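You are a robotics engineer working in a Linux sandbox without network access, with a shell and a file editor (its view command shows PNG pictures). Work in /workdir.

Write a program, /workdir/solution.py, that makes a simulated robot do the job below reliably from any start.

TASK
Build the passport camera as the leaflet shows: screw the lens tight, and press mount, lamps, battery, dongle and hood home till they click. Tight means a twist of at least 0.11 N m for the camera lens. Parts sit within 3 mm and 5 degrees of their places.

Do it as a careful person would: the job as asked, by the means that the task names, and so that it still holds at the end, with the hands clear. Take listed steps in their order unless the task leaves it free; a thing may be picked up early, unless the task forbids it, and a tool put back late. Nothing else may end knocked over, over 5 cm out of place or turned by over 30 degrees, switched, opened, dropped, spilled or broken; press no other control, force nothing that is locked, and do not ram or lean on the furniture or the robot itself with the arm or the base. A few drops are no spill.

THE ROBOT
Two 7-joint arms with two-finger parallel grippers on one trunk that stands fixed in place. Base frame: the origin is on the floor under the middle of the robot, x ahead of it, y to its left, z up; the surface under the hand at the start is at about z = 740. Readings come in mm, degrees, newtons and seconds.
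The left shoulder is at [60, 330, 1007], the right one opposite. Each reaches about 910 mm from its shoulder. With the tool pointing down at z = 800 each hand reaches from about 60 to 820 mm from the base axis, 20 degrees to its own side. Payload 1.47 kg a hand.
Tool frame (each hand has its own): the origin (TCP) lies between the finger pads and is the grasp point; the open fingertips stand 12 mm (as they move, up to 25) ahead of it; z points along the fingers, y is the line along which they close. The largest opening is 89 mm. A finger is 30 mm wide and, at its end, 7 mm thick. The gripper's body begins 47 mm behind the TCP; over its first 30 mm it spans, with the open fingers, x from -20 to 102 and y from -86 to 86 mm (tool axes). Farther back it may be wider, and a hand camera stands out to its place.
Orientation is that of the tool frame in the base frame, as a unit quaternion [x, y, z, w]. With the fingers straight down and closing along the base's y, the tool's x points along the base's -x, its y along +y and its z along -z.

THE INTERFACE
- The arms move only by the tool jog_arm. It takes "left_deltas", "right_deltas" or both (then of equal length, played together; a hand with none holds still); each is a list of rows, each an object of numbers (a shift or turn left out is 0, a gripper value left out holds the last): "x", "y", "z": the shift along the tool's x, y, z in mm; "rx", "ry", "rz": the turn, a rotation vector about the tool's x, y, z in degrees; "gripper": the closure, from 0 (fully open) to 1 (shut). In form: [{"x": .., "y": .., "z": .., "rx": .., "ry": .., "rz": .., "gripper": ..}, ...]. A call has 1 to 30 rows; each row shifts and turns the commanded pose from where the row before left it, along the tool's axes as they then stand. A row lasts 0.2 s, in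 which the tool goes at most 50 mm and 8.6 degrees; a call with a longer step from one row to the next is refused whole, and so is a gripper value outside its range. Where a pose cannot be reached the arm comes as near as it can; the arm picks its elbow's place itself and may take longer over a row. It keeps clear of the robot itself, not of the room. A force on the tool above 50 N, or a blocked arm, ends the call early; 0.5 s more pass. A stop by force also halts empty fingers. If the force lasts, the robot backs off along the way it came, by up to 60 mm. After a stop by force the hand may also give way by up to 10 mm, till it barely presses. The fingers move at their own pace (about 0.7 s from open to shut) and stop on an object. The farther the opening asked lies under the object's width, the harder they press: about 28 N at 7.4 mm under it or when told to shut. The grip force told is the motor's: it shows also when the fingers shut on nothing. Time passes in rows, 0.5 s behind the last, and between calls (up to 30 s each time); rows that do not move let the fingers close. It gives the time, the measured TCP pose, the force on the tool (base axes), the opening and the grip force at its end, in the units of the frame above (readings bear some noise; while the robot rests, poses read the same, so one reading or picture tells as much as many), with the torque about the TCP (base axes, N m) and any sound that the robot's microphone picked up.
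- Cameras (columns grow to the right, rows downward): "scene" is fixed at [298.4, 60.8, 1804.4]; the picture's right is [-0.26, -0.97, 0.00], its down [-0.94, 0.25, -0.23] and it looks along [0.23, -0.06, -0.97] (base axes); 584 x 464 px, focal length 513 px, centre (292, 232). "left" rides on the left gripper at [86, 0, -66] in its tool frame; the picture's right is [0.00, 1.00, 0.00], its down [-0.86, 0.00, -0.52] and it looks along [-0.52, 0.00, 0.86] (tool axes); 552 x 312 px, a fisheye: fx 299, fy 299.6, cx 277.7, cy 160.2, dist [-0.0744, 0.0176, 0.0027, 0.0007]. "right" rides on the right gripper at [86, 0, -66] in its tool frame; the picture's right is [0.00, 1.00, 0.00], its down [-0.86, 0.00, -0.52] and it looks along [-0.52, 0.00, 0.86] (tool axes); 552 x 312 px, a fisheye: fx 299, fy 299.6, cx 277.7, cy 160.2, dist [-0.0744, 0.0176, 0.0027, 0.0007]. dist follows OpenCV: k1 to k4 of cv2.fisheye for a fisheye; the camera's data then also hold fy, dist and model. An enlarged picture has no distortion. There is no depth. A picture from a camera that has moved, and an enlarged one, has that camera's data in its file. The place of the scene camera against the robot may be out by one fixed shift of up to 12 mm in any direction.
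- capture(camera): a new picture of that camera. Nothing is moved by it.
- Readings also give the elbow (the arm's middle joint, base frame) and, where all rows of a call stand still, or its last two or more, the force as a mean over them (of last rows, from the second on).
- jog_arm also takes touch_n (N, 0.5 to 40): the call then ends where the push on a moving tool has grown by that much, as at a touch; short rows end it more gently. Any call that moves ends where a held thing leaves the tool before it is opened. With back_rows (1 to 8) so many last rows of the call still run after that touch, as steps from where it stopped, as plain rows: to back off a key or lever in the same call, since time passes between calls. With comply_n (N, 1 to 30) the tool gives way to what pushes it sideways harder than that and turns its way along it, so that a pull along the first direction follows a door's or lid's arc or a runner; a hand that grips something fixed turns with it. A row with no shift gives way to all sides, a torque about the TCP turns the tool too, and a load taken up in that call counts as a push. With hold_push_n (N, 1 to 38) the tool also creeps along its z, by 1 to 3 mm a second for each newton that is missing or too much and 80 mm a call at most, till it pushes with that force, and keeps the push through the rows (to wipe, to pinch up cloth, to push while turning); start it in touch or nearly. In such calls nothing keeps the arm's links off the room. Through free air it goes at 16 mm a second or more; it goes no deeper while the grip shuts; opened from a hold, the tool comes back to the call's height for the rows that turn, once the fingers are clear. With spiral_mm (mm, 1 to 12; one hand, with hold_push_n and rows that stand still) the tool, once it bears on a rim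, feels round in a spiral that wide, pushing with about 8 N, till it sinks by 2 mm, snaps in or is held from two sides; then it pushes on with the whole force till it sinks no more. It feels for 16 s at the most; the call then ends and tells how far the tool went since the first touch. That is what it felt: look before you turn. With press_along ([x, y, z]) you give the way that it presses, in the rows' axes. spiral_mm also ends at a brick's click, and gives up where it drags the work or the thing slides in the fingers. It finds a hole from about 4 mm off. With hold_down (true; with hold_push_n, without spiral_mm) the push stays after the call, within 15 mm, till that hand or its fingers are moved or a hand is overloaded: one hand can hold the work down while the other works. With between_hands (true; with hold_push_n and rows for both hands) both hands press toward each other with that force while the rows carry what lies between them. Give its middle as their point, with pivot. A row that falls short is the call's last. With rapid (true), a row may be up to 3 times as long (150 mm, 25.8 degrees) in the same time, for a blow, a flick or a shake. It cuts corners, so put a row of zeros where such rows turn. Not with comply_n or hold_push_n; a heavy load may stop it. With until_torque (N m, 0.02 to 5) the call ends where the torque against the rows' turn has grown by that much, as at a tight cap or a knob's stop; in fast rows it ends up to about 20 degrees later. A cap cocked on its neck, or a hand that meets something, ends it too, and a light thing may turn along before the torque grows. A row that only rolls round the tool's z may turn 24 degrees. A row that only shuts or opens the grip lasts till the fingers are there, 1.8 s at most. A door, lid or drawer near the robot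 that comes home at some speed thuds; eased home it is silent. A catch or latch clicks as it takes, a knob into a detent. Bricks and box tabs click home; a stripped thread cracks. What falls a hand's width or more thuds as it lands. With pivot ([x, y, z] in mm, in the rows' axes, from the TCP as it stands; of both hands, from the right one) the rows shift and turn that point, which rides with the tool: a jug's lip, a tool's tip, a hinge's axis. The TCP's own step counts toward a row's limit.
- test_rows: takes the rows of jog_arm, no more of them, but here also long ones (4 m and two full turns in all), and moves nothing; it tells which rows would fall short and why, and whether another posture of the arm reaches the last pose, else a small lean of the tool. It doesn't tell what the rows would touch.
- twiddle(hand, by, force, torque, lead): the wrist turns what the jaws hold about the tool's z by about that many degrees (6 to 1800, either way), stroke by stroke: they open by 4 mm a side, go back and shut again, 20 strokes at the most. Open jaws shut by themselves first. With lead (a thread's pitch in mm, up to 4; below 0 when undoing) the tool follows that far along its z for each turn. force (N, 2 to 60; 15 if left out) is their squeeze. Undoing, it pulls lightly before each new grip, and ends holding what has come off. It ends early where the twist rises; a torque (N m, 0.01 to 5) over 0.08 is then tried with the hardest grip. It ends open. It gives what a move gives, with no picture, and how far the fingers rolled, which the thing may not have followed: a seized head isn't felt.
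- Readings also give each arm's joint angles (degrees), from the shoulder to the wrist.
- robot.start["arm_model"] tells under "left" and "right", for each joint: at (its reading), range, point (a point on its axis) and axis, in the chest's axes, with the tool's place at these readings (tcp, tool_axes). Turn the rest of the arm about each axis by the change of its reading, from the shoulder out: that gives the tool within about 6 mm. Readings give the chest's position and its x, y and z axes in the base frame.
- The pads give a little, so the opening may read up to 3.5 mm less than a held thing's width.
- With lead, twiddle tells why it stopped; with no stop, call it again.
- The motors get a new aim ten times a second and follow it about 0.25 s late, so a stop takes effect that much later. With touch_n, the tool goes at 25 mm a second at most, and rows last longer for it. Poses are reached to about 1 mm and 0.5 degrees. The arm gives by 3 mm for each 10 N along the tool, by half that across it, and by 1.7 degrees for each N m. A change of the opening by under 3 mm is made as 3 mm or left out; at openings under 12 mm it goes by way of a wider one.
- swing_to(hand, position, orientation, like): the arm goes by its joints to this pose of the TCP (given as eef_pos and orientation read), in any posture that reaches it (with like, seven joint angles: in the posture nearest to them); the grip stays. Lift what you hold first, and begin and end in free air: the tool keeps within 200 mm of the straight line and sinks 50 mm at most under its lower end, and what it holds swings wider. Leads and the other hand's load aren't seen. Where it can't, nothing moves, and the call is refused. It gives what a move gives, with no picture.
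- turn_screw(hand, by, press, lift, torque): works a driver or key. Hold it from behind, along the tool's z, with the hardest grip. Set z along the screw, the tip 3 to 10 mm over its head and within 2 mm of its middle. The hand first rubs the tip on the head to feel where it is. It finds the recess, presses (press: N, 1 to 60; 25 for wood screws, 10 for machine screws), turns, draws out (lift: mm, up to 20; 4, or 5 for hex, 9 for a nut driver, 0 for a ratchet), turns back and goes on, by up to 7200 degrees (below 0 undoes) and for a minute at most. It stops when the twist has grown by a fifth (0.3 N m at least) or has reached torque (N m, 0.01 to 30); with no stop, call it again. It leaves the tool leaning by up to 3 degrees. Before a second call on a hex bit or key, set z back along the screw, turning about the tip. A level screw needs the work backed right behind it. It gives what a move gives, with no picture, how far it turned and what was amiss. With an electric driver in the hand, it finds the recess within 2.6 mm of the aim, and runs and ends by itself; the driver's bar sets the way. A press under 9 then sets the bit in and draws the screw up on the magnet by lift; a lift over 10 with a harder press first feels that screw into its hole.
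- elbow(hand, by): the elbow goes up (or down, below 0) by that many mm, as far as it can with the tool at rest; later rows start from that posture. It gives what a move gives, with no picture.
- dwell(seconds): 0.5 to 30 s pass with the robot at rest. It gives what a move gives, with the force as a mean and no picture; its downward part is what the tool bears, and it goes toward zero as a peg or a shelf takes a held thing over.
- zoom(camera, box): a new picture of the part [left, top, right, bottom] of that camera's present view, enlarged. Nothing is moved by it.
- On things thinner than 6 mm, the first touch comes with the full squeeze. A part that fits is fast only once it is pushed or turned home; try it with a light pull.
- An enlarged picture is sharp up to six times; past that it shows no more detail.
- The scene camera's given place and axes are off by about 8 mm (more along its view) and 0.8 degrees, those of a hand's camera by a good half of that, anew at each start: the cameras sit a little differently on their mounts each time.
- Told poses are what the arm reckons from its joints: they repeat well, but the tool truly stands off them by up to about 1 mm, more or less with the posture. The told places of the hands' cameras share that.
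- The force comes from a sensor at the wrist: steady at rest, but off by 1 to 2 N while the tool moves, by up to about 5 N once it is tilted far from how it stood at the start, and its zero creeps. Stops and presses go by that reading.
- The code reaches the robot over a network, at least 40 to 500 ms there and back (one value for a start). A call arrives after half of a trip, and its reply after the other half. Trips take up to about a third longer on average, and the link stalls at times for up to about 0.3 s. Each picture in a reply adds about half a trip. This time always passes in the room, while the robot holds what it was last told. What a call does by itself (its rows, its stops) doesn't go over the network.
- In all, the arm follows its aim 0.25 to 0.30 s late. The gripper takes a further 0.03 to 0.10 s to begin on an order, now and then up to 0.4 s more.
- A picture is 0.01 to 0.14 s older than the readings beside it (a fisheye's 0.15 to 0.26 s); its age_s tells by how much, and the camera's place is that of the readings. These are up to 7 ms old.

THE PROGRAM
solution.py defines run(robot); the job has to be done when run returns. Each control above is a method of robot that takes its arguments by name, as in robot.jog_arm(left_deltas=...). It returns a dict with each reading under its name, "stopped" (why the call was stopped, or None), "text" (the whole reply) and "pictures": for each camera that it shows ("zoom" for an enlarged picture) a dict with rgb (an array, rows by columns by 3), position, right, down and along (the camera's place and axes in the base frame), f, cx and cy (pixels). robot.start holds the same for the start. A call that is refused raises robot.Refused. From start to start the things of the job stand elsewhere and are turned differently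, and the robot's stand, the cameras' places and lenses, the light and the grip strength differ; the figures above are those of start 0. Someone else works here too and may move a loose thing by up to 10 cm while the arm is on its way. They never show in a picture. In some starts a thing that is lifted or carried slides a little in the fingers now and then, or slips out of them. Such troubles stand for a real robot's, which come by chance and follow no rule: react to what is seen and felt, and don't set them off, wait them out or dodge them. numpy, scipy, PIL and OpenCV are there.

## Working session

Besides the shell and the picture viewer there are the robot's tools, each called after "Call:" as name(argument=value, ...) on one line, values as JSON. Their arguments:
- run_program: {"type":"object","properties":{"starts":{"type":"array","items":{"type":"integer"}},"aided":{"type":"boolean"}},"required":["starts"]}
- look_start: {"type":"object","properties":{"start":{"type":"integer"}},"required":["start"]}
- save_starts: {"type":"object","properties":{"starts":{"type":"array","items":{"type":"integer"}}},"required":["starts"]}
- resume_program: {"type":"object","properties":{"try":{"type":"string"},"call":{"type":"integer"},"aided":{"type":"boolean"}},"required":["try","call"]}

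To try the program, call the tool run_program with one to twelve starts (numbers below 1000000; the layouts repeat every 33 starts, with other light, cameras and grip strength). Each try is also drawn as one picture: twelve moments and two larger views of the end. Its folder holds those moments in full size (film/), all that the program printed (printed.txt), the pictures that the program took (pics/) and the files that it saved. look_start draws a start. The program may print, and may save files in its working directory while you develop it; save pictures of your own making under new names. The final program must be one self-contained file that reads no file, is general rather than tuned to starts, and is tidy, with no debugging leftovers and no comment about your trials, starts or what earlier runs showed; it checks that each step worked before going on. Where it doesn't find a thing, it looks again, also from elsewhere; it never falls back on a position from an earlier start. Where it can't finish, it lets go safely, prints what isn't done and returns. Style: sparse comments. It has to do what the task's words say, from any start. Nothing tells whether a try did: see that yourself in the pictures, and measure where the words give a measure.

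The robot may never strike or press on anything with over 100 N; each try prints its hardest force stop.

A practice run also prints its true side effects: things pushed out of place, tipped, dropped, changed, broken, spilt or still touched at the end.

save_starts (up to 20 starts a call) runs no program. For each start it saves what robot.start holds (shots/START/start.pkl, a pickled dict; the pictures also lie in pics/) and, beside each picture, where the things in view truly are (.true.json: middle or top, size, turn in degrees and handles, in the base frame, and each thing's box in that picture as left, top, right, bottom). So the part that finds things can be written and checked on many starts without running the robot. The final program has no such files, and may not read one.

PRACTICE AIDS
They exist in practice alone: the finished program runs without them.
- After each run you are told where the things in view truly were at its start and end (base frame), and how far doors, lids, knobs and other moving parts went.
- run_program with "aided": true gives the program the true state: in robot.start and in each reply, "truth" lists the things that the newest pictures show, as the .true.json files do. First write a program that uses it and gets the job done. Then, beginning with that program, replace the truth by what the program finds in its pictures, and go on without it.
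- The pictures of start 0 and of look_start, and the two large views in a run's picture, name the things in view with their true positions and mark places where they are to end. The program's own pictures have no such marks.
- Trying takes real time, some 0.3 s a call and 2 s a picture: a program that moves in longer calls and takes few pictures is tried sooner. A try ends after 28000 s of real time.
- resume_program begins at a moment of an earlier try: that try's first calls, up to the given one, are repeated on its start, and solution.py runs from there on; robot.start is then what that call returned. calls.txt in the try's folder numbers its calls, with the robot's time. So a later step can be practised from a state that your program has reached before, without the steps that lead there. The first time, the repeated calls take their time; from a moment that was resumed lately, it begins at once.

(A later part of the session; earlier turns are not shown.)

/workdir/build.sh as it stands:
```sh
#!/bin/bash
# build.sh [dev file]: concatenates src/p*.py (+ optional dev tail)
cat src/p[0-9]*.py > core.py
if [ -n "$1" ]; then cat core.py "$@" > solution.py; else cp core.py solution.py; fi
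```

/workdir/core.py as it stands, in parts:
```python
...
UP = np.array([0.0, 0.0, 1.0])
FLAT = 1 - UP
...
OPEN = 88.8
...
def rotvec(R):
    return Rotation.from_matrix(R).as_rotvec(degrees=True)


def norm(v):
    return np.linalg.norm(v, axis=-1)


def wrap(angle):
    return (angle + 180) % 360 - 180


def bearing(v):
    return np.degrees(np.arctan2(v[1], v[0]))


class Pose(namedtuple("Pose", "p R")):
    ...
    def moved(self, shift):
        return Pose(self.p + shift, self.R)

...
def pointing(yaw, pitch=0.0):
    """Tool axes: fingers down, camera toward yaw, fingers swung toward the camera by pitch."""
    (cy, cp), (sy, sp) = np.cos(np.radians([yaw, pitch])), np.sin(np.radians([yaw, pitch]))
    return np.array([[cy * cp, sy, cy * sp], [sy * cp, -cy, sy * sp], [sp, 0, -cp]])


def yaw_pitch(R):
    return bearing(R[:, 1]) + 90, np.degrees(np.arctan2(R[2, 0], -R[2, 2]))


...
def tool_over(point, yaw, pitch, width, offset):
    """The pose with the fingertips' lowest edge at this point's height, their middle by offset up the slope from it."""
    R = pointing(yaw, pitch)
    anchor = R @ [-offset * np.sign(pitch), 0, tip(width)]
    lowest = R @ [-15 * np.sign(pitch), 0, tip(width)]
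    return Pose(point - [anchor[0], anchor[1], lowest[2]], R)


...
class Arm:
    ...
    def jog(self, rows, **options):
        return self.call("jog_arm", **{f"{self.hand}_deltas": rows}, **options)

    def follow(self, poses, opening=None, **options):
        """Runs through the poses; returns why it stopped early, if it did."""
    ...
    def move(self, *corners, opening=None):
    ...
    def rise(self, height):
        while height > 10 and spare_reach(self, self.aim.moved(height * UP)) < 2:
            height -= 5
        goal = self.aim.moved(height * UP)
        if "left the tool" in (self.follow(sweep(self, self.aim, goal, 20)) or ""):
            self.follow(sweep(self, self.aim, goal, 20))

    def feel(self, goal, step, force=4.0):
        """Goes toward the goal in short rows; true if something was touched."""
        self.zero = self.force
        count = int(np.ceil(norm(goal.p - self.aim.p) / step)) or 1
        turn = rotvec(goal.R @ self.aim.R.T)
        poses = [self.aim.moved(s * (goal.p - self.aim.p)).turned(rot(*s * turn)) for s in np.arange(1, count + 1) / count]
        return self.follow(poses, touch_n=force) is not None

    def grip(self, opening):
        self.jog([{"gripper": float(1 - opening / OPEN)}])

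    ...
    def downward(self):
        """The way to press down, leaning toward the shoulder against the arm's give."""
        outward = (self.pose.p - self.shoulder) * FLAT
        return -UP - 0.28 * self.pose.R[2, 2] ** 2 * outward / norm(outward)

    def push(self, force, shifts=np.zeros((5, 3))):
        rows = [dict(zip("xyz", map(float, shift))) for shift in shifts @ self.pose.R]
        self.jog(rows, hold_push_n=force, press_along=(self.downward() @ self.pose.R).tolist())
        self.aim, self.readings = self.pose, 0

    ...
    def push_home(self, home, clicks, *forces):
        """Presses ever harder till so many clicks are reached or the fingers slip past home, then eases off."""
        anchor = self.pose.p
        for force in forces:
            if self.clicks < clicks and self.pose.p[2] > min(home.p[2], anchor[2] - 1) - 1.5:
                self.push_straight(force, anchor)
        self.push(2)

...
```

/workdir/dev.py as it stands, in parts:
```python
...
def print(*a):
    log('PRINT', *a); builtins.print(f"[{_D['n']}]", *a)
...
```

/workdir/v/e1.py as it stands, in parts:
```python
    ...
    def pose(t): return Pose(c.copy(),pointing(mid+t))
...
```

```bash
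cd /workdir && for d in runs/01[2-9]_* runs/020*; do grep -H "pop" $d/log.txt 2>/dev/null | sed 's/runs.//; s/.log.txt//; s/  */ /g' | cut -c1-250; done; sed -n 1,60p v/exp.py | head -5; grep -n "def obstacles" -A28 src/p4*; grep -n "^def gaps" -B22 -A14 src/p4*
```

```text
012_start0: #274 649s L twiddle 0.0 => <615.3,46.7,820.1 y150 p-1> w42.0 F[0.2, 0.1, -0.1] J[ -5 48 44 86 -36 61 -163] heard: pop | stops so far: 1, the hardest at 54 N | fingers rolled: 540.0 | strokes: 4 | stopped: it has come off its thread and is
012_start1: #308 629s R twiddle 0.0 => <625.2,37.0,819.6 y-80 p-0> w41.6 F[0.2, 0.1, 0.0] J[ 30 50 5 68 -4 62 115] heard: pop | stops so far: 2 | fingers rolled: 290.0 | strokes: 3 | stopped: it has come off its thread and is still held
012_start2: #283 555s L jog_arm 0.0 => <565.3,-87.8,821.3 y-45 p-0> w42.1 F[0.0, 0.1, -0.4] heard: pop | stops so far: 1, the hardest at 50 N | stopped in row 9 (left hand): TOUCH
012_start2: #286 625s L twiddle 0.0 => <565.0,-87.5,820.2 y-127 p-1> w42.1 F[-0.2, -0.2, -0.4] J[ 26 47 20 75 -18 61 -78] heard: pop | stops so far: 1, the hardest at 50 N | fingers rolled: 82.0 | strokes: 2 | stopped: it has come off its thread and 
012_start3: #284 576s L twiddle 0.0 => <666.2,157.6,820.5 y165 p-0> w41.6 F[-1.3, 0.2, 0.4] J[ -9 45 34 84 -28 59 -164] heard: pop | fingers rolled: 540.0 | strokes: 4 | stopped: it has come off its thread and is still held
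013_start1: #308 613s R jog_arm 3r hold_push_n=6 until_torque=0.15 => <625.8,36.7,820.2 y-30 p0> w41.6 F[0.5, -0.9, 4.2] heard: pop | 
013_start1: #320 634s R jog_arm 4r hold_push_n=6 until_torque=0.15 comply_n=1 => <624.5,37.1,811.8 y-10 p0> w41.6 F[0.9, -0.3, 6.0] heard: pop | 
014_start1: #314 625s R jog_arm 14r hold_push_n=12 until_torque=0.10 => <625.6,37.5,808.8 y30 p-0> w42.1 F[-9.5, -5.7, 12.0] heard: pop | 
014_start1: #346 691s R jog_arm 14r hold_push_n=12 until_torque=0.10 => <625.0,41.6,803.2 y96 p0> w41.3 F[0.6, 0.4, 0.0] heard: pop | 7 : the torque grew by the amount asked
014_start1: #359 708s R jog_arm 3r => <626.6,41.8,803.7 y90 p0> w41.3 F[-6.7, -2.3, 2.5] heard: pop | 
014_start1: #369 723s R jog_arm 3r => <625.2,41.1,804.0 y90 p0> w41.3 F[1.0, -0.3, 0.6] heard: pop | 
016_start1: #312 692s R jog_arm 3r => <625.0,36.1,813.1 y0 p-0> w42.1 F[3.5, 4.7, 1.2] heard: pop | 
016_start1: #331 715s R jog_arm 3r => <627.4,37.6,813.2 y0 p-1> w42.1 F[-10.1, -4.0, 4.2] heard: pop | 
017_start1: TEST own 120 8 {} pops 0 [np.float64(0.9), np.float64(1.9)] TRUE [631.0, 41.0, 802.0] yaw-123.0 tilt0 z[780.0, 824.0]
017_start1: TEST own 120 8 {'comply_n': 1} pops 0 [np.float64(0.8), np.float64(0.8)] TRUE [631.0, 41.0, 801.0] yaw-3.0 tilt0 z[779.0, 823.0]
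017_start4: TEST own 120 8 {} pops 0 [np.float64(2.4), np.float64(2.1)] TRUE [501.0, 143.0, 802.0] yaw-89.0 tilt0 z[780.0, 824.0]
017_start4: TEST own 120 8 {'comply_n': 1} pops 0 [np.float64(0.4), np.float64(0.1)] TRUE [500.0, 143.0, 801.0] yaw31.0 tilt0 z[779.0, 823.0]
017_start4: #131 285s L twiddle by=-700 force=3 lead=-1.00 torque=0.14 => <499.9,142.7,812.3 y0 p-0> w41.6 F[-1.3, -0.5, 2.3] J[ 16 15 7 126 -2 39 25] heard: pop | fingers rolled: -83.0 | strokes: 2 | stopped: it has come off its thread and is still 
017_start5: #100 198s L jog_arm 9r touch_n=4.00 => <559.9,14.9,822.1 y-30 p-0> w41.6 F[-0.6, 0.1, -1.4] heard: pop | 6 : TOUCH
017_start5: TEST own 120 8 {} pops 0 [np.float64(0.9), np.float64(0.1)] TRUE [560.0, 16.0, 802.0] yaw-62.0 tilt0 z[780.0, 824.0]
017_start5: TEST own 120 8 {'comply_n': 1} pops 0 [np.float64(0.4), np.float64(1.0)] TRUE [560.0, 16.0, 801.0] yaw58.0 tilt0 z[779.0, 823.0]
017_start7: #114 252s L jog_arm 15r until_torque=0.10 => <699.5,13.2,808.5 y-86 p0> w41.6 F[-0.1, -0.3, -0.1] heard: pop
017_start7: TEST own 120 8 {} pops 1 [np.float64(0.3), np.float64(3.3)] TRUE [699.0, 13.0, 802.0] yaw104.0 tilt0 z[780.0, 824.0]
017_start7: TEST own 120 8 {'comply_n': 1} pops 0 [np.float64(4.4), np.float64(0.4)] TRUE [699.0, 13.0, 801.0] yaw-136.0 tilt0 z[779.0, 823.0]
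017_start7: #132 302s L twiddle by=-700 force=3 lead=-1.00 torque=0.14 => <699.8,12.5,812.5 y65 p0> w41.6 F[0.1, -0.9, -0.2] J[ 30 65 -10 42 10 73 89] heard: pop | fingers rolled: -151.0 | strokes: 2 | stopped: it has come off its thread and is still
018_start5: #369 729s L jog_arm 10r touch_n=4.00 => <560.7,15.0,822.5 y-45 p0> w41.6 F[-0.9, -0.1, -1.6] heard: pop | 7 : TOUCH
018_start8: #380 685s L jog_arm 10r touch_n=4.00 => <463.6,19.5,821.6 y-45 p-0> w42.0 F[0.2, 0.1, 0.4] heard: pop | 8 : TOUCH
019_start4: #366 722s L twiddle by=600 force=3 torque=0.18 lead=1.00 => <501.2,142.5,808.9 y142 p-0> w41.6 F[-0.1, -1.1, 0.9] J[ -24 23 48 125 -26 42 -177] heard: pop | fingers rolled: 240.0 | strokes: 2 | stopped: it has come off its thread and is s
020_start12: #342 682s R twiddle by=600 force=3 torque=0.18 lead=1.00 => <691.4,-47.4,809.8 y-141 p-0> w41.9 F[0.4, 0.1, -0.2] J[ 34 58 -20 58 18 67 157] heard: pop | fingers rolled: 390.0 | strokes: 3 | stopped: it has come off its thread and is sti
020_start12: #451 900s R jog_arm 3r => <690.9,-47.9,869.9 y30 p7> w52.0 F[-0.1, 0.1, -0.8] heard: pop
020_start12: #460 918s R jog_arm 5r hold_push_n=20 => <686.5,-49.6,848.9 y30 p8> w52.0 F[3.2, 2.4, 16.9] heard: pop
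020_start14: #414 896s L twiddle by=600 force=3 torque=0.18 lead=1.00 => <566.6,74.4,809.5 y-109 p-1> w41.7 F[-0.5, 0.1, 0.1] J[ 12 31 17 104 -12 47 -74] heard: pop | fingers rolled: 308.0 | strokes: 3 | stopped: it has come off its thread and is sti
020_start15: #375 750s L twiddle by=600 force=3 torque=0.18 lead=1.00 => <605.5,77.7,809.9 y-89 p0> w41.9 F[0.2, -0.2, 0.3] J[ 8 37 20 94 -15 51 -55] heard: pop | fingers rolled: 109.0 | strokes: 2 | stopped: it has come off its thread and is still h
020_start16: #387 687s L jog_arm 1r g0 => <633.8,-60.4,809.5 y-79 p-0> w41.7 F[-0.7, 0.6, 0.3] heard: pop | 
020_start16: #434 854s L jog_arm 5r hold_push_n=32 => <638.0,-61.4,842.7 y-30 p15> w38.1 F[-1.9, 0.9, 2.5] heard: pop | 5 : the held thing left the tool
020_start19: #432 892s L twiddle by=600 force=3 torque=0.18 lead=1.00 => <652.0,119.7,808.9 y165 p-0> w41.4 F[-0.2, -0.4, 0.7] J[ 1 43 24 85 -20 56 -164] heard: pop | fingers rolled: 220.0 | strokes: 2 | stopped: it has come off its thread and is sti


def screw(self, place):
    centre = self.world.housing([*CENTRE, 70])
    arm = min(self.arms, key=lambda arm: norm(arm.aim.p - centre) - 200 * min(spare_reach(arm, Pose(centre + 25 * UP, pointing(0))), 5))
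137:    def obstacles(self, without=None):
138-        things = [t for t in self.assembly() + self.loose if t is not without]
139-        return np.vstack([footprints(self.pieces(things) + self.leaflet), self.clutter])
140-
141-    def steps_left(self):
142-        steps = [[item for item in step if item not in self.seated] for step in STEPS]
143-        return [step for step in steps if step]
144-
145-    def next_seats(self, kind):
146-        return [self.housing @ at(*place) for step in self.steps_left()[:1] for other, place in step if other == kind]
147-
148-    def level(self, point):
149-        x, y, _ = self.housing.inv()(point)
150-        return TABLE + 26 if abs(x) < 115 and abs(y) < 77.5 else TABLE
151-
152-    def levels(self, thing):
153-        """The heights at which the thing may rest about where it was seen."""
154-        boxes = footprints(self.pieces(self.assembly()))
155-        under = gaps(thing.middle[None] * FLAT, boxes)[0] < 0.4 * min(PARTS[thing.kind].widths)
156-        rails = [TABLE + RAILS] * (thing.kind == "board")
157-        seats = [round(seat.p[2]) for seat in self.next_seats(thing.kind) if norm((seat.p - thing.middle) * FLAT) < 15]
158-        return sorted({*map(self.level, thing.middle + ring(25, 0, n=8)), *np.rint(boxes[under, 7]), *rails, *seats})
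159-
160-    def refined(self, views, kind, pose, free):
161-        """The pose fitted to the pictures, flat on its face unless it is free to lean; and the share of edges found."""
162-        scene = dict(behind=self.pieces(self.assembly()), before=views[0].front, more_views=views[1:])
163-        turning = 0 if is_round(kind) and abs(pose.R[2, 2]) > 0.99 else 6
164-        spread = np.array([3, 3, 4, 12, 12, turning] if free else [2, 2, 0.3, 0, 0, turning])
165-        pose, _ = fit_pose(views[0], kind, pose, spread, 5 if free else 2.5, **scene)
60-
61-
62-def resting(kind, rest, point, level, step):
63-    R = rot(*rest)
64-    upright = abs(R[2, 2]) > 0.9
65-    span = 360 if not upright else step if is_round(kind) else 180
66-    return [standing(kind, rot(z=yaw) @ R, point, level) for yaw in range(0, span, step)]
67-
68-
69-def footprints(pieces):
70-    """Upright rounded boxes round the pieces: x, y, cos, sin, half sizes, radius, top."""
71-    boxes = []
72-    for _, points in pieces:
73-        if np.ptp(points[:, 2]) > 0.5:
74-            flat = np.float32(points[:, :2])
75-            (x, y), (a, b), turn = cv2.minAreaRect(flat)
76-            r = min(a, b) / 2 if cv2.contourArea(cv2.convexHull(flat)) < 0.82 * a * b else 0
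77-            boxes.append([x, y, np.cos(np.radians(turn)), np.sin(np.radians(turn)),
78-                          a / 2 - r, b / 2 - r, r, points[:, 2].max()])
79-    return np.reshape(boxes, (-1, 8))
80-
81-
82:def gaps(points, boxes):
83-    """Distance from each point to each box."""
84-    x, y, c, s, hx, hy, r, top = boxes.T
85-    dx, dy = points[:, :1] - x, points[:, 1:2] - y
86-    u, v = np.abs(dx * c + dy * s) - hx, np.abs(dy * c - dx * s) - hy
87-    flat = np.hypot(np.maximum(u, 0), np.maximum(v, 0)) + np.minimum(np.maximum(u, v), 0) - r
88-    up = points[:, 2:3] - top
89-    return np.hypot(np.maximum(flat, 0), np.maximum(up, 0)) + np.minimum(np.maximum(flat, up), 0)
90-
91-
92-def plan_grid(height):
93-    x, y = np.meshgrid(1039 - 2.0 * np.arange(400), 619 - 2.0 * np.arange(620), indexing="ij")
94-    return np.stack([x, y, np.full_like(x, height)], -1)
95-
96-
```

```bash
cd /workdir && cat > v/expC.py <<'E'


def run(robot):
    arm = Arm(robot, "right", Counter())
    last = {}
    call = arm.call
    def c2(name, **k):
        last['r'] = call(name, **k); return last['r']
    arm.call = c2
    def st(tag):
        r = last['r']
        print(tag, np.round(arm.pose.p, 1), round(yaw_pitch(arm.pose.R)[0]), np.round(rotvec(arm.pose.R @ pointing(yaw_pitch(arm.pose.R)[0]).T)[:2], 1), arm.width, arm.force, r['right_moment'], 'pop', arm.sounds['pop'], 'snap', arm.sounds['snap'], (r['stopped'] or '')[:40])
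    c = np.array([684.0, -10.0, 810.0])
    arm.move(Pose(c + 55 * UP, pointing(140)), opening=54)
    arm.feel(Pose(c, pointing(140)), 4, 5)
    st('beside')
    for mode in ({}, dict(comply_n=1)):
        for sign in (1, -1):
            arm.move(Pose(c, pointing(27 + 113 * sign)), opening=54)
            arm.jog([{"gripper": 1 - 40 / OPEN}, {}, {}, {}, {}], **mode)
            st(f'grip {mode}')
            for i in range(9):
                arm.jog([{"rz": 12 * sign, "z": sign * 12 / 360}] * 2, **mode)
                st(' turn')
            arm.grip(54)
            st('open')
            arm.aim, arm.readings = arm.pose, 0
E
./build.sh v/expC.py
```

```text
(no output)
```

Call:
resume_program(try="029_start6", call=378, aided=true)

```text
start 6: the program ran to its end; ended at 775 s after 51 calls; force stops 0; side effects: none; picture: runs/036_start6/film.png
truly, at the start (base frame, mm): camera housing middle [684.0, -40.0, 760.0], turned -90.0 degrees; sensor board middle [626.0, 175.0, 756.0], turned -77.0 degrees; lens filter middle [424.0, 161.0, 745.0], turned 13.0 degrees; lens mount middle [725.0, 289.0, 747.0], turned -70.0 degrees; camera lens middle [538.0, 70.0, 762.0], turned 44.0 degrees; lens hood middle [833.0, 272.0, 752.0], turned -152.0 degrees; iris emitter middle [789.0, -99.0, 750.0], turned -22.0 degrees; flash pod middle [535.0, -149.0, 750.0], turned -25.0 degrees; flash pod middle [665.0, -236.0, 750.0], turned -12.0 degrees; flash pod middle [593.0, -405.0, 750.0], turned 87.0 degrees; iris emitter middle [742.0, -248.0, 750.0], turned 12.0 degrees; flash pod middle [782.0, -203.0, 750.0], turned 177.0 degrees; flash pod middle [661.0, -395.0, 750.0], turned -94.0 degrees; flash pod middle [762.0, -444.0, 750.0],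 turned -41.0 degrees; camera battery middle [546.0, -31.0, 751.0], turned -19.0 degrees; signing dongle middle [556.0, -321.0, 746.0], turned -37.0 degrees
truly, at the end (base frame, mm): camera housing middle [684.0, -40.0, 760.0], turned -90.0 degrees; sensor board middle [684.0, -10.0, 772.0], turned -90.0 degrees; lens mount middle [684.0, -9.0, 777.0], turned -90.0 degrees; camera lens middle [684.0, -9.0, 803.0], turned 28.0 degrees; lens hood middle [833.0, 272.0, 752.0], turned -152.0 degrees; iris emitter middle [684.0, -70.0, 777.0], turned -22.0 degrees; flash pod middle [624.0, -10.0, 777.0], turned -25.0 degrees; flash pod middle [641.0, 32.0, 777.0], turned 131.0 degrees; iris emitter middle [683.0, 50.0, 777.0], turned 43.0 degrees; flash pod middle [641.0, -52.0, 777.0], turned -65.0 degrees; flash pod middle [726.0, 33.0, 777.0], turned 5.0 degrees; camera battery middle [714.0, -128.0, 777.0], turned -89.0 degrees; signing dongle middle [639.0, -128.0, 788.0], turned 90.0 degrees; leaflet middle [926.0, -39.0, 873.0], turned -92.0 degrees; board rest middle [616.0, 217.0, 745.0], turned -77.0 degrees; dongle stand middle [759.0, -315.0, 747.0], turned -90.0 degrees
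04, -0.03] pop 0 snap 0 
 turn [684.4 -10.5 810.4] 107 [-0.1  0.1] 41.5 [-1.6 -2.5  1.3] [-0.04, -0.02, -0.02] pop 0 snap 0 
 turn [684.8  -9.8 810.3] 130 [-0.1  0.2] 41.5 [-1.9 -2.1  1.9] [-0.07, -0.01, -0.03] pop 1 snap 0 
open [683.8  -9.8 810.2] 130 [-0.1  0.2] 53.7 [-0.1  0.2 -0.3] [-0.03, -0.03, -0.02] pop 1 snap 1 
grip {'comply_n': 1} [684.5  -9.7 809.3] 140 [0.1 0.1] 41.5 [ 0.1  0.4 -0.1] [-0.05, -0.02, -0.02] pop 1 snap 1 
 turn [684.5  -9.7 809.2] 116 [0.3 0.1] 41.5 [-0.6  0.1  0.1] [-0.02, -0.01, -0.04] pop 1 snap 1 
 turn [684.4  -9.8 809.2] 92 [0.3 0. ] 41.5 [-0.6  0.3 -0.1] [0.0, -0.06, -0.03] pop 1 snap 1 
 turn [684.3  -9.7 809.1] 68 [0.1 0.1] 41.5 [-0.9 -0.1 -0.1] [-0.04, -0.03, 0.01] pop 1 snap 1 
 turn [684.3  -9.6 809. ] 44 [0.1 0. ] 41.5 [ 0.3  0.5 -0.1] [-0.02, -0.03, -0.04] pop 1 snap 1 
 turn [684.2  -9.6 809. ] 20 [0.1 0. ] 41.5 [ 0.1  0.5 -0.1] [-0.04, -0.02, -0.02] pop 1 snap 1 
 turn [684.2  -9.5 808.9] -4 [ 0.1 -0. ] 41.5 [-0.1  0.5 -0.1] [-0.06, -0.02, -0.01] pop 1 snap 1 
 turn [684.2  -9.4 808.9] -28 [ 0.1 -0. ] 41.5 [-0.1  0.4 -0.1] [-0.03, -0.04, -0.03] pop 1 snap 1 
 turn [684.4  -9.5 808.8] -52 [0.4 0.2] 41.5 [-0.4  0.5 -0.1] [-0.05, -0.02, -0.03] pop 1 snap 1 
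 turn [684.4  -9.4 808.8] -76 [0.2 0. ] 41.5 [-0.1  0.  -0.1] [-0.07, -0.08, -0.02] pop 1 snap 1 
open [684.3  -9.6 810.1] -76 [0.2 0. ] 54.1 [-0.1  0.3 -0.1] [-0.05, -0.02, -0.02] pop 1 snap 1 
grip {'comply_n': 1} [684.2 -10.4 809.7] -86 [ 0.2 -0.1] 41.5 [0.2 0.3 0.1] [-0.04, -0.01, -0.01] pop 1 snap 1 
 turn [684.7 -10.5 809.6] -62 [ 0.3 -0. ] 41.5 [ 3.7  1.8 -0.1] [-0.04, 0.04, -0.05] pop 1 snap 1 
 turn [685.  -10.3 809.6] -38 [0.2 0.2] 41.5 [0.8 0.8 0.1] [-0.03, -0.02, -0.01] pop 1 snap 1 
 turn [685.2  -9.9 809.6] -14 [0.  0.2] 41.5 [0.3 1.  0.2] [-0.05, -0.03, 0.0] pop 1 snap 1 
 turn [685.2  -9.5 809.7] 10 [-0.1  0.2] 41.5 [-0.2  0.8  0. ] [-0.04, -0.01, 0.0] pop 1 snap 1 
 turn [685.   -9.1 809.8] 34 [-0.1  0.1] 41.5 [-0.3  1.2  0.2] [-0.03, 0.01, 0.0] pop 1 snap 1 
 turn [684.8  -8.9 809.9] 58 [-0.1  0.1] 41.5 [-3.4  0.5  1.1] [-0.2, -0.07, -0.05] pop 1 snap 1 
 turn [684.2  -8.7 810.1] 82 [-0.1 -0.1] 41.5 [ 0.5  2.8 -0.1] [-0.04, -0.01, -0.04] pop 1 snap 1 
 turn [683.9  -8.7 810.2] 106 [-0.2 -0. ] 41.5 [-4.1 -0.1  1.2] [-0.01, -0.05, -0.04] pop 1 snap 1 
 turn [683.6  -9.  810.1] 130 [-0.1 -0.2] 41.5 [-0.9  0.8  0. ] [-0.05, -0.01, -0.04] pop 1 snap 1 
open [683.6  -9.  810.2] 130 [-0.1 -0.2] 54.1 [ 0.   0.5 -0.3] [-0.08, -0.01, -0.01] pop 1 snap 1
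```

```bash
cd /workdir && head -24 runs/036_start6/printed.txt
```

```text
beside [684.4  -9.7 810. ] 140 [0.  0.1] 54.1 [-0.1  0.3  0.1] [-0.04, -0.02, -0.01] pop 0 snap 0 
grip {} [683.9 -10.2 810.4] 140 [0.  0.1] 41.5 [-0.1 -0.1  0.1] [-0.01, 0.0, -0.02] pop 0 snap 0 
 turn [684.  -10.2 810.3] 116 [0.1 0.1] 41.5 [0.  0.3 0. ] [0.02, -0.04, -0.02] pop 0 snap 0 
 turn [684.1 -10.2 810.3] 92 [0.2 0.1] 41.5 [-0.1  0.3  0. ] [-0.03, -0.01, 0.0] pop 0 snap 0 
 turn [684.  -10.  810.1] 68 [0.3 0. ] 41.5 [ 0.   0.4 -0.1] [-0.01, -0.02, -0.03] pop 0 snap 0 
 turn [684.  -10.  810.1] 44 [ 0.1 -0.1] 41.5 [0.1 0.2 0. ] [-0.04, -0.01, 0.01] pop 0 snap 0 
 turn [684.1 -10.1 810. ] 20 [0.1 0.1] 41.5 [0.1 0.3 0.1] [-0.06, -0.02, -0.01] pop 0 snap 0 
 turn [684.1 -10.2 810. ] -4 [0.1 0.1] 41.5 [-0.4  0.2 -0.1] [-0.04, -0.05, -0.04] pop 0 snap 0 
 turn [684.  -10.2 809.9] -28 [ 0.1 -0. ] 41.5 [-0.1 -0.7 -0.1] [0.0, 0.0, 0.0] pop 0 snap 0 
 turn [684.  -10.3 809.8] -52 [ 0.1 -0.1] 41.5 [-1.4 -2.   0.4] [-0.03, -0.03, 0.01] pop 0 snap 0 
 turn [683.9 -10.3 809.8] -76 [ 0.  -0.2] 41.5 [-1.7 -1.9  0.5] [0.01, -0.05, 0.0] pop 0 snap 0 
open [684.   -9.9 810.3] -76 [ 0.  -0.2] 54.1 [0.  0.  0.1] [0.0, -0.01, -0.02] pop 0 snap 0 
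grip {} [683.9  -9.5 809.9] -86 [0.2 0.4] 41.5 [-0.1  0.1  0.1] [-0.01, -0.02, 0.0] pop 0 snap 0 
 turn [683.7  -9.5 809.9] -62 [-0.1  0.5] 41.5 [-0.6  0.   0. ] [-0.04, -0.01, 0.0] pop 0 snap 0 
 turn [683.6  -9.7 810. ] -37 [-0.1  0.5] 41.5 [-4.5 -1.5  1.2] [-0.05, -0.06, -0.04] pop 0 snap 0 
 turn [683.5 -10.  810.1] -13 [-0.1  0.5] 41.5 [-2.7 -0.7  0.7] [-0.18, -0.02, -0.03] pop 0 snap 0 
 turn [683.5 -10.2 810.1] 10 [-0.1  0.6] 41.5 [-3.5 -0.4  0.6] [-0.3, -0.07, -0.02] pop 0 snap 0 
 turn [683.5 -10.4 810.2] 34 [-0.2  0.4] 41.5 [-4.6 -2.2  1. ] [-0.21, -0.03, -0.04] pop 0 snap 0 
 turn [683.6 -10.5 810.2] 58 [-0.2  0.1] 41.5 [-1.8 -1.7  0.2] [-0.27, -0.09, -0.01] pop 0 snap 0 
 turn [684.1 -10.6 810.4] 82 [-0.2  0.1] 41.5 [-3.  -3.6  1.9] [-0.07, -0.04, -0.03] pop 0 snap 0 
 turn [684.4 -10.5 810.4] 107 [-0.1  0.1] 41.5 [-1.6 -2.5  1.3] [-0.04, -0.02, -0.02] pop 0 snap 0 
 turn [684.8  -9.8 810.3] 130 [-0.1  0.2] 41.5 [-1.9 -2.1  1.9] [-0.07, -0.01, -0.03] pop 1 snap 0 
open [683.8  -9.8 810.2] 130 [-0.1  0.2] 53.7 [-0.1  0.2 -0.3] [-0.03, -0.03, -0.02] pop 1 snap 1 
grip {'comply_n': 1} [684.5  -9.7 809.3] 140 [0.1 0.1] 41.5 [ 0.1  0.4 -0.1] [-0.05, -0.02, -0.02] pop 1 snap 1 
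```

```bash
cd /workdir && cat > v/expC.py <<'E'


def run(robot):
    arm = Arm(robot, HAND, Counter())
    rng = np.random.default_rng(0)
    c = np.array([*XY, 810.0])
    out = bearing(c - arm.shoulder)
    arm.move(Pose(c + 55 * UP, pointing(out + 108)), opening=54)
    arm.feel(Pose(c, pointing(out + 108)), 4, 5)
    def stroke(sign, dz, width, step, mode):
        arm.move(Pose(c + dz * UP + rng.uniform(-0.5, 0.5, 3) * FLAT, pointing(out + 108 * sign)), opening=54)
        p0 = arm.sounds['pop']
        arm.jog([{"gripper": 1 - (width - 2) / OPEN}, {}, {}, {}, {}], **{k: v for k, v in mode.items() if k == 'comply_n'})
        p1 = arm.sounds['pop']; w = arm.width
        arm.jog([{"rz": step * sign, "z": sign * step / 360}] * (216 // step), **mode)
        p2 = arm.sounds['pop']; f = arm.force; p = arm.pose.p
        arm.grip(54)
        arm.aim, arm.readings = arm.pose, 0
        return f"{p1 - p0}{p2 - p1}{arm.sounds['pop'] - p2}:{norm(f[:2]):.0f}"
    print([stroke(1, 0, 42, 12, dict(comply_n=1)) for _ in range(1)])
    for name, dz, width, step, mode in [('plain', 0, 42, 12, {}), ('comply', 0, 42, 12, dict(comply_n=1)), ('comply slow', 0, 42, 8, dict(comply_n=1)),
                                  ('top', 32.5, 35, 12, {}), ('top comply', 32.5, 35, 12, dict(comply_n=1)), ('band', 15, 42, 12, {}), ('band comply', 15, 42, 12, dict(comply_n=1))]:
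        res = [stroke(s, dz, width, step, mode) for s in (1, -1) * 6]
        r = arm.call('dwell', seconds=0.5)
        print(name, ' '.join(res), dict(arm.sounds), [(t['centre'], t['yaw']) for t in r.get('truth', []) if t['name'] in ('camera lens',)])
        for t in r.get('truth', []):
            if t['name'] == 'camera lens' and norm(np.subtract(t['centre'][:2], c[:2])) > 1: c[:2] = t['centre'][:2]
E
echo 'HAND, XY = "right", (684.0, -10.0)' > v/cfg.py; ./build.sh v/cfg.py v/expC.py
```

```text
(no output)
```

Call:
resume_program(try="029_start6", call=378, aided=true)

```text
start 6: the program ran to its end; ended at 1443 s after 351 calls; force stops 0; side effects: none; picture: runs/037_start6/film.png
truly, at the start (base frame, mm): camera housing middle [684.0, -40.0, 760.0], turned -90.0 degrees; sensor board middle [626.0, 175.0, 756.0], turned -77.0 degrees; lens filter middle [424.0, 161.0, 745.0], turned 13.0 degrees; lens mount middle [725.0, 289.0, 747.0], turned -70.0 degrees; camera lens middle [538.0, 70.0, 762.0], turned 44.0 degrees; lens hood middle [833.0, 272.0, 752.0], turned -152.0 degrees; iris emitter middle [789.0, -99.0, 750.0], turned -22.0 degrees; flash pod middle [535.0, -149.0, 750.0], turned -25.0 degrees; flash pod middle [665.0, -236.0, 750.0], turned -12.0 degrees; flash pod middle [593.0, -405.0, 750.0], turned 87.0 degrees; iris emitter middle [742.0, -248.0, 750.0], turned 12.0 degrees; flash pod middle [782.0, -203.0, 750.0], turned 177.0 degrees; flash pod middle [661.0, -395.0, 750.0], turned -94.0 degrees; flash pod middle [762.0, -444.0, 750.0], turned -41.0 degrees; camera battery middle [546.0, -31.0, 751.0], turned -19.0 degrees; signing dongle middle [556.0, -321.0, 746.0], turned -37.0 degrees
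truly, at the end (base frame, mm): camera housing middle [684.0, -40.0, 760.0], turned -90.0 degrees; sensor board middle [684.0, -10.0, 772.0], turned -90.0 degrees; lens mount middle [684.0, -10.0, 778.0], turned -88.0 degrees; camera lens middle [684.0, -10.0, 804.0], turned 179.0 degrees; lens hood middle [833.0, 272.0, 752.0], turned -152.0 degrees; iris emitter middle [684.0, -70.0, 777.0], turned -22.0 degrees; flash pod middle [624.0, -10.0, 777.0], turned -25.0 degrees; flash pod middle [641.0, 32.0, 777.0], turned 131.0 degrees; iris emitter middle [684.0, 50.0, 777.0], turned 43.0 degrees; flash pod middle [744.0, -10.0, 777.0], turned -169.0 degrees; flash pod middle [641.0, -52.0, 777.0], turned -65.0 degrees; flash pod middle [726.0, 33.0, 777.0], turned 5.0 degrees; camera battery middle [714.0, -128.0, 777.0], turned -89.0 degrees; signing dongle middle [639.0, -128.0, 788.0], turned 90.0 degrees; leaflet middle [926.0, -39.0, 873.0], turned -92.0 degrees; board rest middle [616.0, 217.0, 745.0], turned -77.0 degrees
['000:0']
plain 000:0 000:2 000:3 000:3 000:4 000:2 000:0 000:0 000:6 000:4 000:4 000:5 {} [([684.0, -10.0, 803.0], 176.0)]
comply 000:4 000:1 010:3 000:1 000:1 000:1 000:1 000:1 000:0 000:1 000:2 000:2 {'pop': 1} [([684.0, -10.0, 804.0], -180.0)]
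comply slow 000:0 000:1 000:0 000:0 000:0 000:1 000:0 000:1 000:0 000:0 000:0 000:1 {'pop': 1} [([684.0, -10.0, 804.0], -179.0)]
top 000:2 000:1 000:0 000:1 000:1 000:3 000:2 000:0 000:1 000:0 000:1 000:2 {'pop': 1} [([684.0, -10.0, 804.0], -180.0)]
top comply 000:0 000:0 000:1 000:2 000:1 000:0 000:0 000:1 000:1 000:1 000:1 000:1 {'pop': 1} [([684.0, -10.0, 804.0], 179.0)]
band 000:1 000:0 000:1 000:1 000:2 000:1 000:3 000:2 000:2 000:0 000:3 000:2 {'pop': 1} [([684.0, -10.0, 804.0], 179.0)]
band comply 000:1 000:3 000:1 000:2 000:1 000:2 000:2 000:1 000:1 000:1 000:1 000:1 {'pop': 1} [([684.0, -10.0, 804.0], 179.0)]
```

```bash
cd /workdir && cat > v/expC.py <<'E'


def run(robot):
    arm = Arm(robot, HAND, Counter())
    rng = np.random.default_rng(SEED)
    c = np.array([*XY, 810.0])
    out = bearing(c - arm.shoulder)
    arm.move(Pose(c + 55 * UP, pointing(out + 108)), opening=54)
    arm.feel(Pose(c, pointing(out + 108)), 4, 5)
    def relatch():
        yaw = min((HY + 45, HY + 225), key=lambda y: abs(wrap(y - out)))
        arm.move(Pose(c, pointing(yaw)), opening=56)
        home = tool_over(c * FLAT + 778 * UP, yaw, 0, 56, 15)
        arm.feel(home.moved(-4 * UP), 1.5)
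        arm.push(5)
        h = arm.pose.p[2] - home.p[2]
        arm.push_home(home, 0, 10, 18, 24, 28, 32, 35, 38, 38)
        print('  relatch', round(h, 1), round(arm.pose.p[2] - home.p[2], 1), arm.width, dict(arm.sounds))
        arm.rise(8)
    def stroke(sign, dz, width, step, mode):
        arm.move(Pose(c + dz * UP + rng.uniform(-0.5, 0.5, 3) * FLAT, pointing(out + 108 * sign)), opening=54)
        p0 = arm.sounds['pop']
        if mode == 'tw':
            r = arm.call('twiddle', hand=HAND, by=216 * sign, force=3, torque=0.18, lead=1.0 * sign)
            p1, p2 = p0, arm.sounds['pop']; f = arm.force
        else:
            arm.jog([{"gripper": 1 - (width - 2) / OPEN}, {}, {}, {}, {}], **{k: v for k, v in mode.items() if k == 'comply_n'})
            p1 = arm.sounds['pop']; w = arm.width
            arm.jog([{"rz": step * sign, "z": sign * step / 360}] * (216 // step), **mode)
            p2 = arm.sounds['pop']; f = arm.force; p = arm.pose.p
        arm.grip(54)
        arm.aim, arm.readings = arm.pose, 0
        res = f"{p1 - p0}{p2 - p1}{arm.sounds['pop'] - p2}:{norm(f[:2]):.0f}"
        if arm.clicks < 0: relatch()
        return res
    print([stroke(1, 0, 42, 12, {}) for _ in range(1)])
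    for name, dz, width, step, mode in MODES:
        res = [stroke(s, dz, width, step, mode) for s in (1, -1) * N]
        r = arm.call('dwell', seconds=0.5)
        print(name, ' '.join(res), dict(arm.sounds), [(t['centre'], t['yaw']) for t in r.get('truth', []) if t['name'] in ('camera lens',)])
        for t in r.get('truth', []):
            if t['name'] == 'camera lens' and norm(np.subtract(t['centre'][:2], c[:2])) > 1: c[:2] = t['centre'][:2]
E
cat > v/cfg.py <<'E'
HAND, XY, HY, SEED, N = "right", (684.0, -10.0), -90, 1, 10
MODES = [('plain', 0, 42, 12, {}), ('comply', 0, 42, 12, dict(comply_n=1)), ('comply slow', 0, 42, 8, dict(comply_n=1)),
         ('top', 32.5, 35, 12, {}), ('top comply', 32.5, 35, 12, dict(comply_n=1)), ('band', 15, 42, 12, {}), ('band comply', 15, 42, 12, dict(comply_n=1))]
E
./build.sh v/cfg.py v/expC.py
```

```text
(no output)
```

Call:
resume_program(try="029_start6", call=378, aided=true)

```text
start 6: the program ran to its end; ended at 2379 s after 767 calls; force stops 0; side effects: none; picture: runs/038_start6/film.png
truly, at the start (base frame, mm): camera housing middle [684.0, -40.0, 760.0], turned -90.0 degrees; sensor board middle [626.0, 175.0, 756.0], turned -77.0 degrees; lens filter middle [424.0, 161.0, 745.0], turned 13.0 degrees; lens mount middle [725.0, 289.0, 747.0], turned -70.0 degrees; camera lens middle [538.0, 70.0, 762.0], turned 44.0 degrees; lens hood middle [833.0, 272.0, 752.0], turned -152.0 degrees; iris emitter middle [789.0, -99.0, 750.0], turned -22.0 degrees; flash pod middle [535.0, -149.0, 750.0], turned -25.0 degrees; flash pod middle [665.0, -236.0, 750.0], turned -12.0 degrees; flash pod middle [593.0, -405.0, 750.0], turned 87.0 degrees; iris emitter middle [742.0, -248.0, 750.0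], turned 12.0 degrees; flash pod middle [782.0, -203.0, 750.0], turned 177.0 degrees; flash pod middle [661.0, -395.0, 750.0], turned -94.0 degrees; flash pod middle [762.0, -444.0, 750.0], turned -41.0 degrees; camera battery middle [546.0, -31.0, 751.0], turned -19.0 degrees; signing dongle middle [556.0, -321.0, 746.0], turned -37.0 degrees
truly, at the end (base frame, mm): camera housing middle [684.0, -40.0, 760.0], turned -90.0 degrees; sensor board middle [683.0, -10.0, 772.0], turned -90.0 degrees; lens mount middle [684.0, -10.0, 777.0], turned -90.0 degrees; camera lens middle [684.0, -10.0, 803.0], turned -180.0 degrees; lens hood middle [833.0, 272.0, 752.0], turned -152.0 degrees; iris emitter middle [684.0, -70.0, 777.0], turned -22.0 degrees; flash pod middle [624.0, -10.0, 777.0], turned -25.0 degrees; flash pod middle [641.0, 33.0, 777.0], turned 131.0 degrees; iris emitter middle [683.0, 50.0, 777.0], turned 43.0 degrees; flash pod middle [744.0, -10.0, 777.0], turned -169.0 degrees; flash pod middle [641.0, -52.0, 777.0], turned -65.0 degrees; flash pod middle [726.0, 33.0, 777.0], turned 5.0 degrees; camera battery middle [714.0, -128.0, 777.0], turned -89.0 degrees; signing dongle middle [639.0, -128.0, 788.0], turned 90.0 degrees; leaflet middle [926.0, -39.0, 873.0], turned -92.0 degrees; board rest middle [616.0, 217.0, 745.0], turned -77.0 degrees
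['000:2']
  relatch 1.4 -0.1 55.1 {'pop': 1, 'snap': 1}
plain 000:3 000:0 000:3 000:2 000:3 000:1 000:3 000:3 000:1 000:1 000:1 000:3 000:3 000:1 000:1 000:3 010:2 000:2 000:3 000:1 {'pop': 1, 'snap': 1} [([684.0, -10.0, 803.0], 176.0)]
  relatch 1.1 1.0 56.4 {'pop': 4, 'snap': 4}
comply 000:1 000:1 000:4 000:1 000:0 010:1 000:0 000:1 000:0 000:1 000:1 000:1 000:1 000:0 000:1 000:1 000:3 010:3 000:1 010:2 {'pop': 4, 'snap': 4} [([684.0, -10.0, 803.0], 179.0)]
  relatch 1.1 0.2 56.4 {'pop': 5, 'snap': 5}
  relatch -0.3 0.6 52.0 {'pop': 7, 'snap': 7}
comply slow 000:1 000:1 000:0 000:4 010:1 010:1 000:1 000:0 000:1 000:1 000:2 000:1 000:1 000:0 010:1 000:5 000:0 000:1 000:0 000:0 {'pop': 7, 'snap': 7} [([684.0, -10.0, 803.0], -180.0)]
  relatch 1.3 0.0 56.4 {'pop': 8, 'snap': 8}
  relatch 0.0 0.2 56.4 {'pop': 9, 'snap': 9}
  relatch 0.0 0.4 54.1 {'pop': 10, 'snap': 10}
  relatch 1.4 0.6 52.7 {'pop': 11, 'snap': 11}
  relatch -0.2 0.1 56.4 {'pop': 12, 'snap': 12}
  relatch 0.1 0.2 56.4 {'pop': 13, 'snap': 13}
top 010:2 000:3 000:2 000:3 000:3 000:2 010:1 000:1 000:3 000:2 000:2 000:4 010:1 000:1 000:2 100:1 000:1 100:1 100:2 000:1 {'pop': 13, 'snap': 13} [([684.0, -10.0, 803.0], 180.0)]
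  relatch -0.1 0.7 52.7 {'pop': 14, 'snap': 14}
  relatch 0.2 0.4 56.4 {'pop': 15, 'snap': 15}
  relatch -0.2 0.4 56.1 {'pop': 16, 'snap': 16}
top comply 000:1 000:1 000:0 000:1 100:1 000:2 000:1 000:1 010:2 000:1 000:1 000:3 000:1 000:1 000:0 000:3 000:0 010:2 000:0 000:2 {'pop': 16, 'snap': 16} [([684.0, -10.0, 803.0], -180.0)]
  relatch -0.2 0.1 56.1 {'pop': 17, 'snap': 17}
  relatch 1.3 0.6 56.1 {'pop': 18, 'snap': 18}
  relatch 0.0 0.0 56.4 {'pop': 19, 'snap': 19}
  relatch -0.3 0.0 56.8 {'pop': 20, 'snap': 20}
  relatch -0.4 0.4 55.8 {'pop': 21, 'snap': 21}
  relatch -0.3 0.1 55.8 {'pop': 22, 'snap': 22}
  relatch -0.1 0.2 56.4 {'pop': 23, 'snap': 23}
  relatch -0.4 0.2 57.1 {'pop': 24, 'snap': 24}
band 000:0 010:0 000:2 000:4 100:3 000:1 000:1 000:4 000:4 010:2 010:2 000:2 010:1 000:1 000:3 010:2 010:1 000:2 010:2 000:1 {'pop': 24, 'snap': 24} [([684.0, -10.0, 803.0], -179.0)]
  relatch -0.3 0.1 56.1 {'pop': 25, 'snap': 25}
  relatch 1.0 0.3 55.8 {'pop': 26, 'snap': 26}
  relatch 1.1 0.2 56.1 {'pop': 27, 'snap': 27}
  relatch -0.2 0.3 55.8 {'pop': 28, 'snap': 28}
band comply 000:1 000:1 000:1 010:2 000:2 000:5 010:0 000:1 000:2 000:1 000:0 000:2 000:2 000:1 010:1 000:1 000:1 010:2 000:1 000:0 {'pop': 28, 'snap': 28} [([684.0, -10.0, 803.0], -180.0)]
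```

```bash
cd /workdir && python - <<'E'
s=open('v/expC.py').read()
s=s.replace("""            p1 = arm.sounds['pop']; w = arm.width
""","""            p1 = arm.sounds['pop']; w = arm.width
            mode = dict(mode); pre = mode.pop('pre', 0)
            if pre: arm.follow([arm.aim.moved(pre * arm.downward())])
""").replace("""            arm.jog([{"gripper": 1 - (width - 2) / OPEN}""","""            arm.jog([{"gripper": 1 - (width - 2) / OPEN}""")
s=s.replace("""f = arm.force; p = arm.pose.p
""","""f = arm.force; p = arm.pose.p
            if pre: arm.jog([dict(zip('xyz', map(float, -pre * arm.downward() @ arm.pose.R)))])
""").replace("print('  relatch', round(h, 1), round(arm.pose.p[2] - home.p[2], 1), arm.width, dict(arm.sounds))","if arm.clicks < 0: print('RELATCH FAILED')")
open('v/expC.py','w').write(s)
E
cat > v/cfg.py <<'E'
HAND, XY, HY, SEED, N = "right", (684.0, -10.0), -90, 2, 15
MODES = [('deep', -3.5, 42, 12, {}), ('fast', 0, 42, 24, {}), ('pre3', 0, 42, 12, dict(pre=3)), ('hold8', 0, 42, 12, dict(hold_push_n=8)), ('plain', 0, 42, 12, {}), ('tw', 0, 42, 12, 'tw')]
E
./build.sh v/cfg.py v/expC.py
```

```text
(no output)
```

Call:
resume_program(try="029_start6", call=378, aided=true)

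```text
start 6: the program ran to its end; ended at 2976 s after 1061 calls; force stops 0; side effects: none; picture: runs/039_start6/film.png
truly, at the start (base frame, mm): camera housing middle [684.0, -40.0, 760.0], turned -90.0 degrees; sensor board middle [626.0, 175.0, 756.0], turned -77.0 degrees; lens filter middle [424.0, 161.0, 745.0], turned 13.0 degrees; lens mount middle [725.0, 289.0, 747.0], turned -70.0 degrees; camera lens middle [538.0, 70.0, 762.0], turned 44.0 degrees; lens hood middle [833.0, 272.0, 752.0], turned -152.0 degrees; iris emitter middle [789.0, -99.0, 750.0], turned -22.0 degrees; flash pod middle [535.0, -149.0, 750.0], turned -25.0 degrees; flash pod middle [665.0, -236.0, 750.0], turned -12.0 degrees; flash pod middle [593.0, -405.0, 750.0], turned 87.0 degrees; iris emitter middle [742.0, -248.0, 750.0], turned 12.0 degrees; flash pod middle [782.0, -203.0, 750.0], turned 177.0 degrees; flash pod middle [661.0, -395.0, 750.0], turned -94.0 degrees; flash pod middle [762.0, -444.0, 750.0], turned -41.0 degrees; camera battery middle [546.0, -31.0, 751.0], turned -19.0 degrees; signing dongle middle [556.0, -321.0, 746.0], turned -37.0 degrees
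truly, at the end (base frame, mm): camera housing middle [684.0, -40.0, 760.0], turned -90.0 degrees; sensor board middle [684.0, -9.0, 772.0], turned -91.0 degrees; lens filter middle [684.0, -10.0, 783.0], turned -19.0 degrees; lens mount middle [683.0, -10.0, 777.0], turned -90.0 degrees; camera lens middle [683.0, -10.0, 803.0], turned 53.0 degrees; lens hood middle [833.0, 272.0, 752.0], turned -152.0 degrees; iris emitter middle [684.0, -70.0, 777.0], turned -22.0 degrees; flash pod middle [623.0, -10.0, 777.0], turned -25.0 degrees; flash pod middle [726.0, -52.0, 777.0], turned 2.0 degrees; flash pod middle [641.0, 32.0, 777.0], turned 132.0 degrees; iris emitter middle [683.0, 50.0, 777.0], turned 43.0 degrees; flash pod middle [743.0, -9.0, 777.0], turned -168.0 degrees; flash pod middle [641.0, -52.0, 777.0], turned -64.0 degrees; flash pod middle [726.0, 33.0, 777.0], turned 5.0 degrees; camera battery middle [714.0, -128.0, 777.0], turned -89.0 degrees; signing dongle middle [639.0, -128.0, 788.0], turned 90.0 degrees
['000:1']
deep 000:2 000:1 000:0 000:2 000:2 000:5 000:4 000:2 000:3 000:3 000:3 000:3 000:3 000:2 000:3 000:0 000:4 000:3 000:1 000:1 000:1 000:3 000:3 000:3 000:4 000:5 010:1 010:2 010:2 000:3 {'pop': 3, 'snap': 3} [([684.0, -10.0, 803.0], 180.0)]
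fast 100:2 000:2 000:3 010:2 000:4 000:4 000:3 000:0 000:2 010:1 000:3 000:2 000:2 000:3 000:2 000:3 010:2 000:0 010:3 000:4 010:1 000:1 000:2 000:4 100:1 000:4 000:2 000:3 000:3 000:2 {'pop': 10, 'snap': 10} [([684.0, -10.0, 803.0], -179.0)]
pre3 010:2 000:1 000:1 000:2 000:2 000:1 000:3 010:2 010:2 000:1 010:0 000:1 010:2 000:2 001:0 010:1 010:3 010:1 010:1 000:3 000:0 000:1 010:2 000:1 100:1 010:2 010:2 000:2 010:2 000:3 {'pop': 25, 'snap': 25} [([684.0, -10.0, 803.0], -179.0)]
hold8 000:3 000:3 000:2 000:1 000:7 000:5 000:3 000:3 000:2 000:0 000:4 000:4 000:4 000:3 000:5 000:4 000:5 000:2 000:4 000:4 000:5 000:3 000:2 000:1 000:3 000:1 000:2 000:4 000:3 000:6 {'pop': 25, 'snap': 25} [([684.0, -10.0, 803.0], -180.0)]
plain 010:0 000:2 010:1 000:3 000:1 010:1 000:4 000:2 000:1 000:1 000:1 000:1 010:2 000:3 000:4 000:3 100:1 000:2 000:3 010:1 000:2 000:1 000:1 000:1 000:1 010:1 000:2 000:3 010:4 000:3 {'pop': 33, 'snap': 33} [([684.0, -10.0, 803.0], -179.0)]
tw 010:1 000:1 000:1 000:1 000:1 000:1 000:1 000:1 000:1 000:1 000:1 010:1 010:1 000:1 000:1 000:1 000:1 010:1 000:1 000:1 000:1 000:1 000:1 000:1 000:1 000:1 000:1 000:1 000:1 000:1 {'pop': 37, 'snap': 37} [([683.0, -10.0, 803.0], 53.0)]
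```

```bash
cd /workdir && python - <<'E'
s=open('v/expC.py').read()
s=s.replace("""            if pre: arm.follow([arm.aim.moved(pre * arm.downward())])
""","""            if mode.pop('lean', 0): mode['press_along'] = (arm.downward() @ arm.pose.R).tolist()
""").replace("""            if pre: arm.jog([dict(zip('xyz', map(float, -pre * arm.downward() @ arm.pose.R)))])
""","")
s=s.replace("print(name, ' '.join(res), dict(arm.sounds),","print(name, 'pops close/stroke/open', [sum(int(x[i]) for x in res) for i in range(3)], 'of', len(res), 'F', ''.join(x[4:] for x in res), dict(arm.sounds),")
open('v/expC.py','w').write(s)
E
cat > v/cfg.py <<'E'
HAND, XY, HY, SEED, N = "right", (684.0, -10.0), -90, 3, 15
MODES = [('hold8 lean', 0, 42, 12, dict(hold_push_n=8, lean=1)), ('hold12 lean', 0, 42, 12, dict(hold_push_n=12, lean=1)), ('hold8', 0, 42, 12, dict(hold_push_n=8)), ('hold5', 0, 42, 12, dict(hold_push_n=5)), ('hold12 comply', 0, 42, 12, dict(hold_push_n=12, comply_n=2))]
E
./build.sh v/cfg.py v/expC.py
```

```text
(no output)
```

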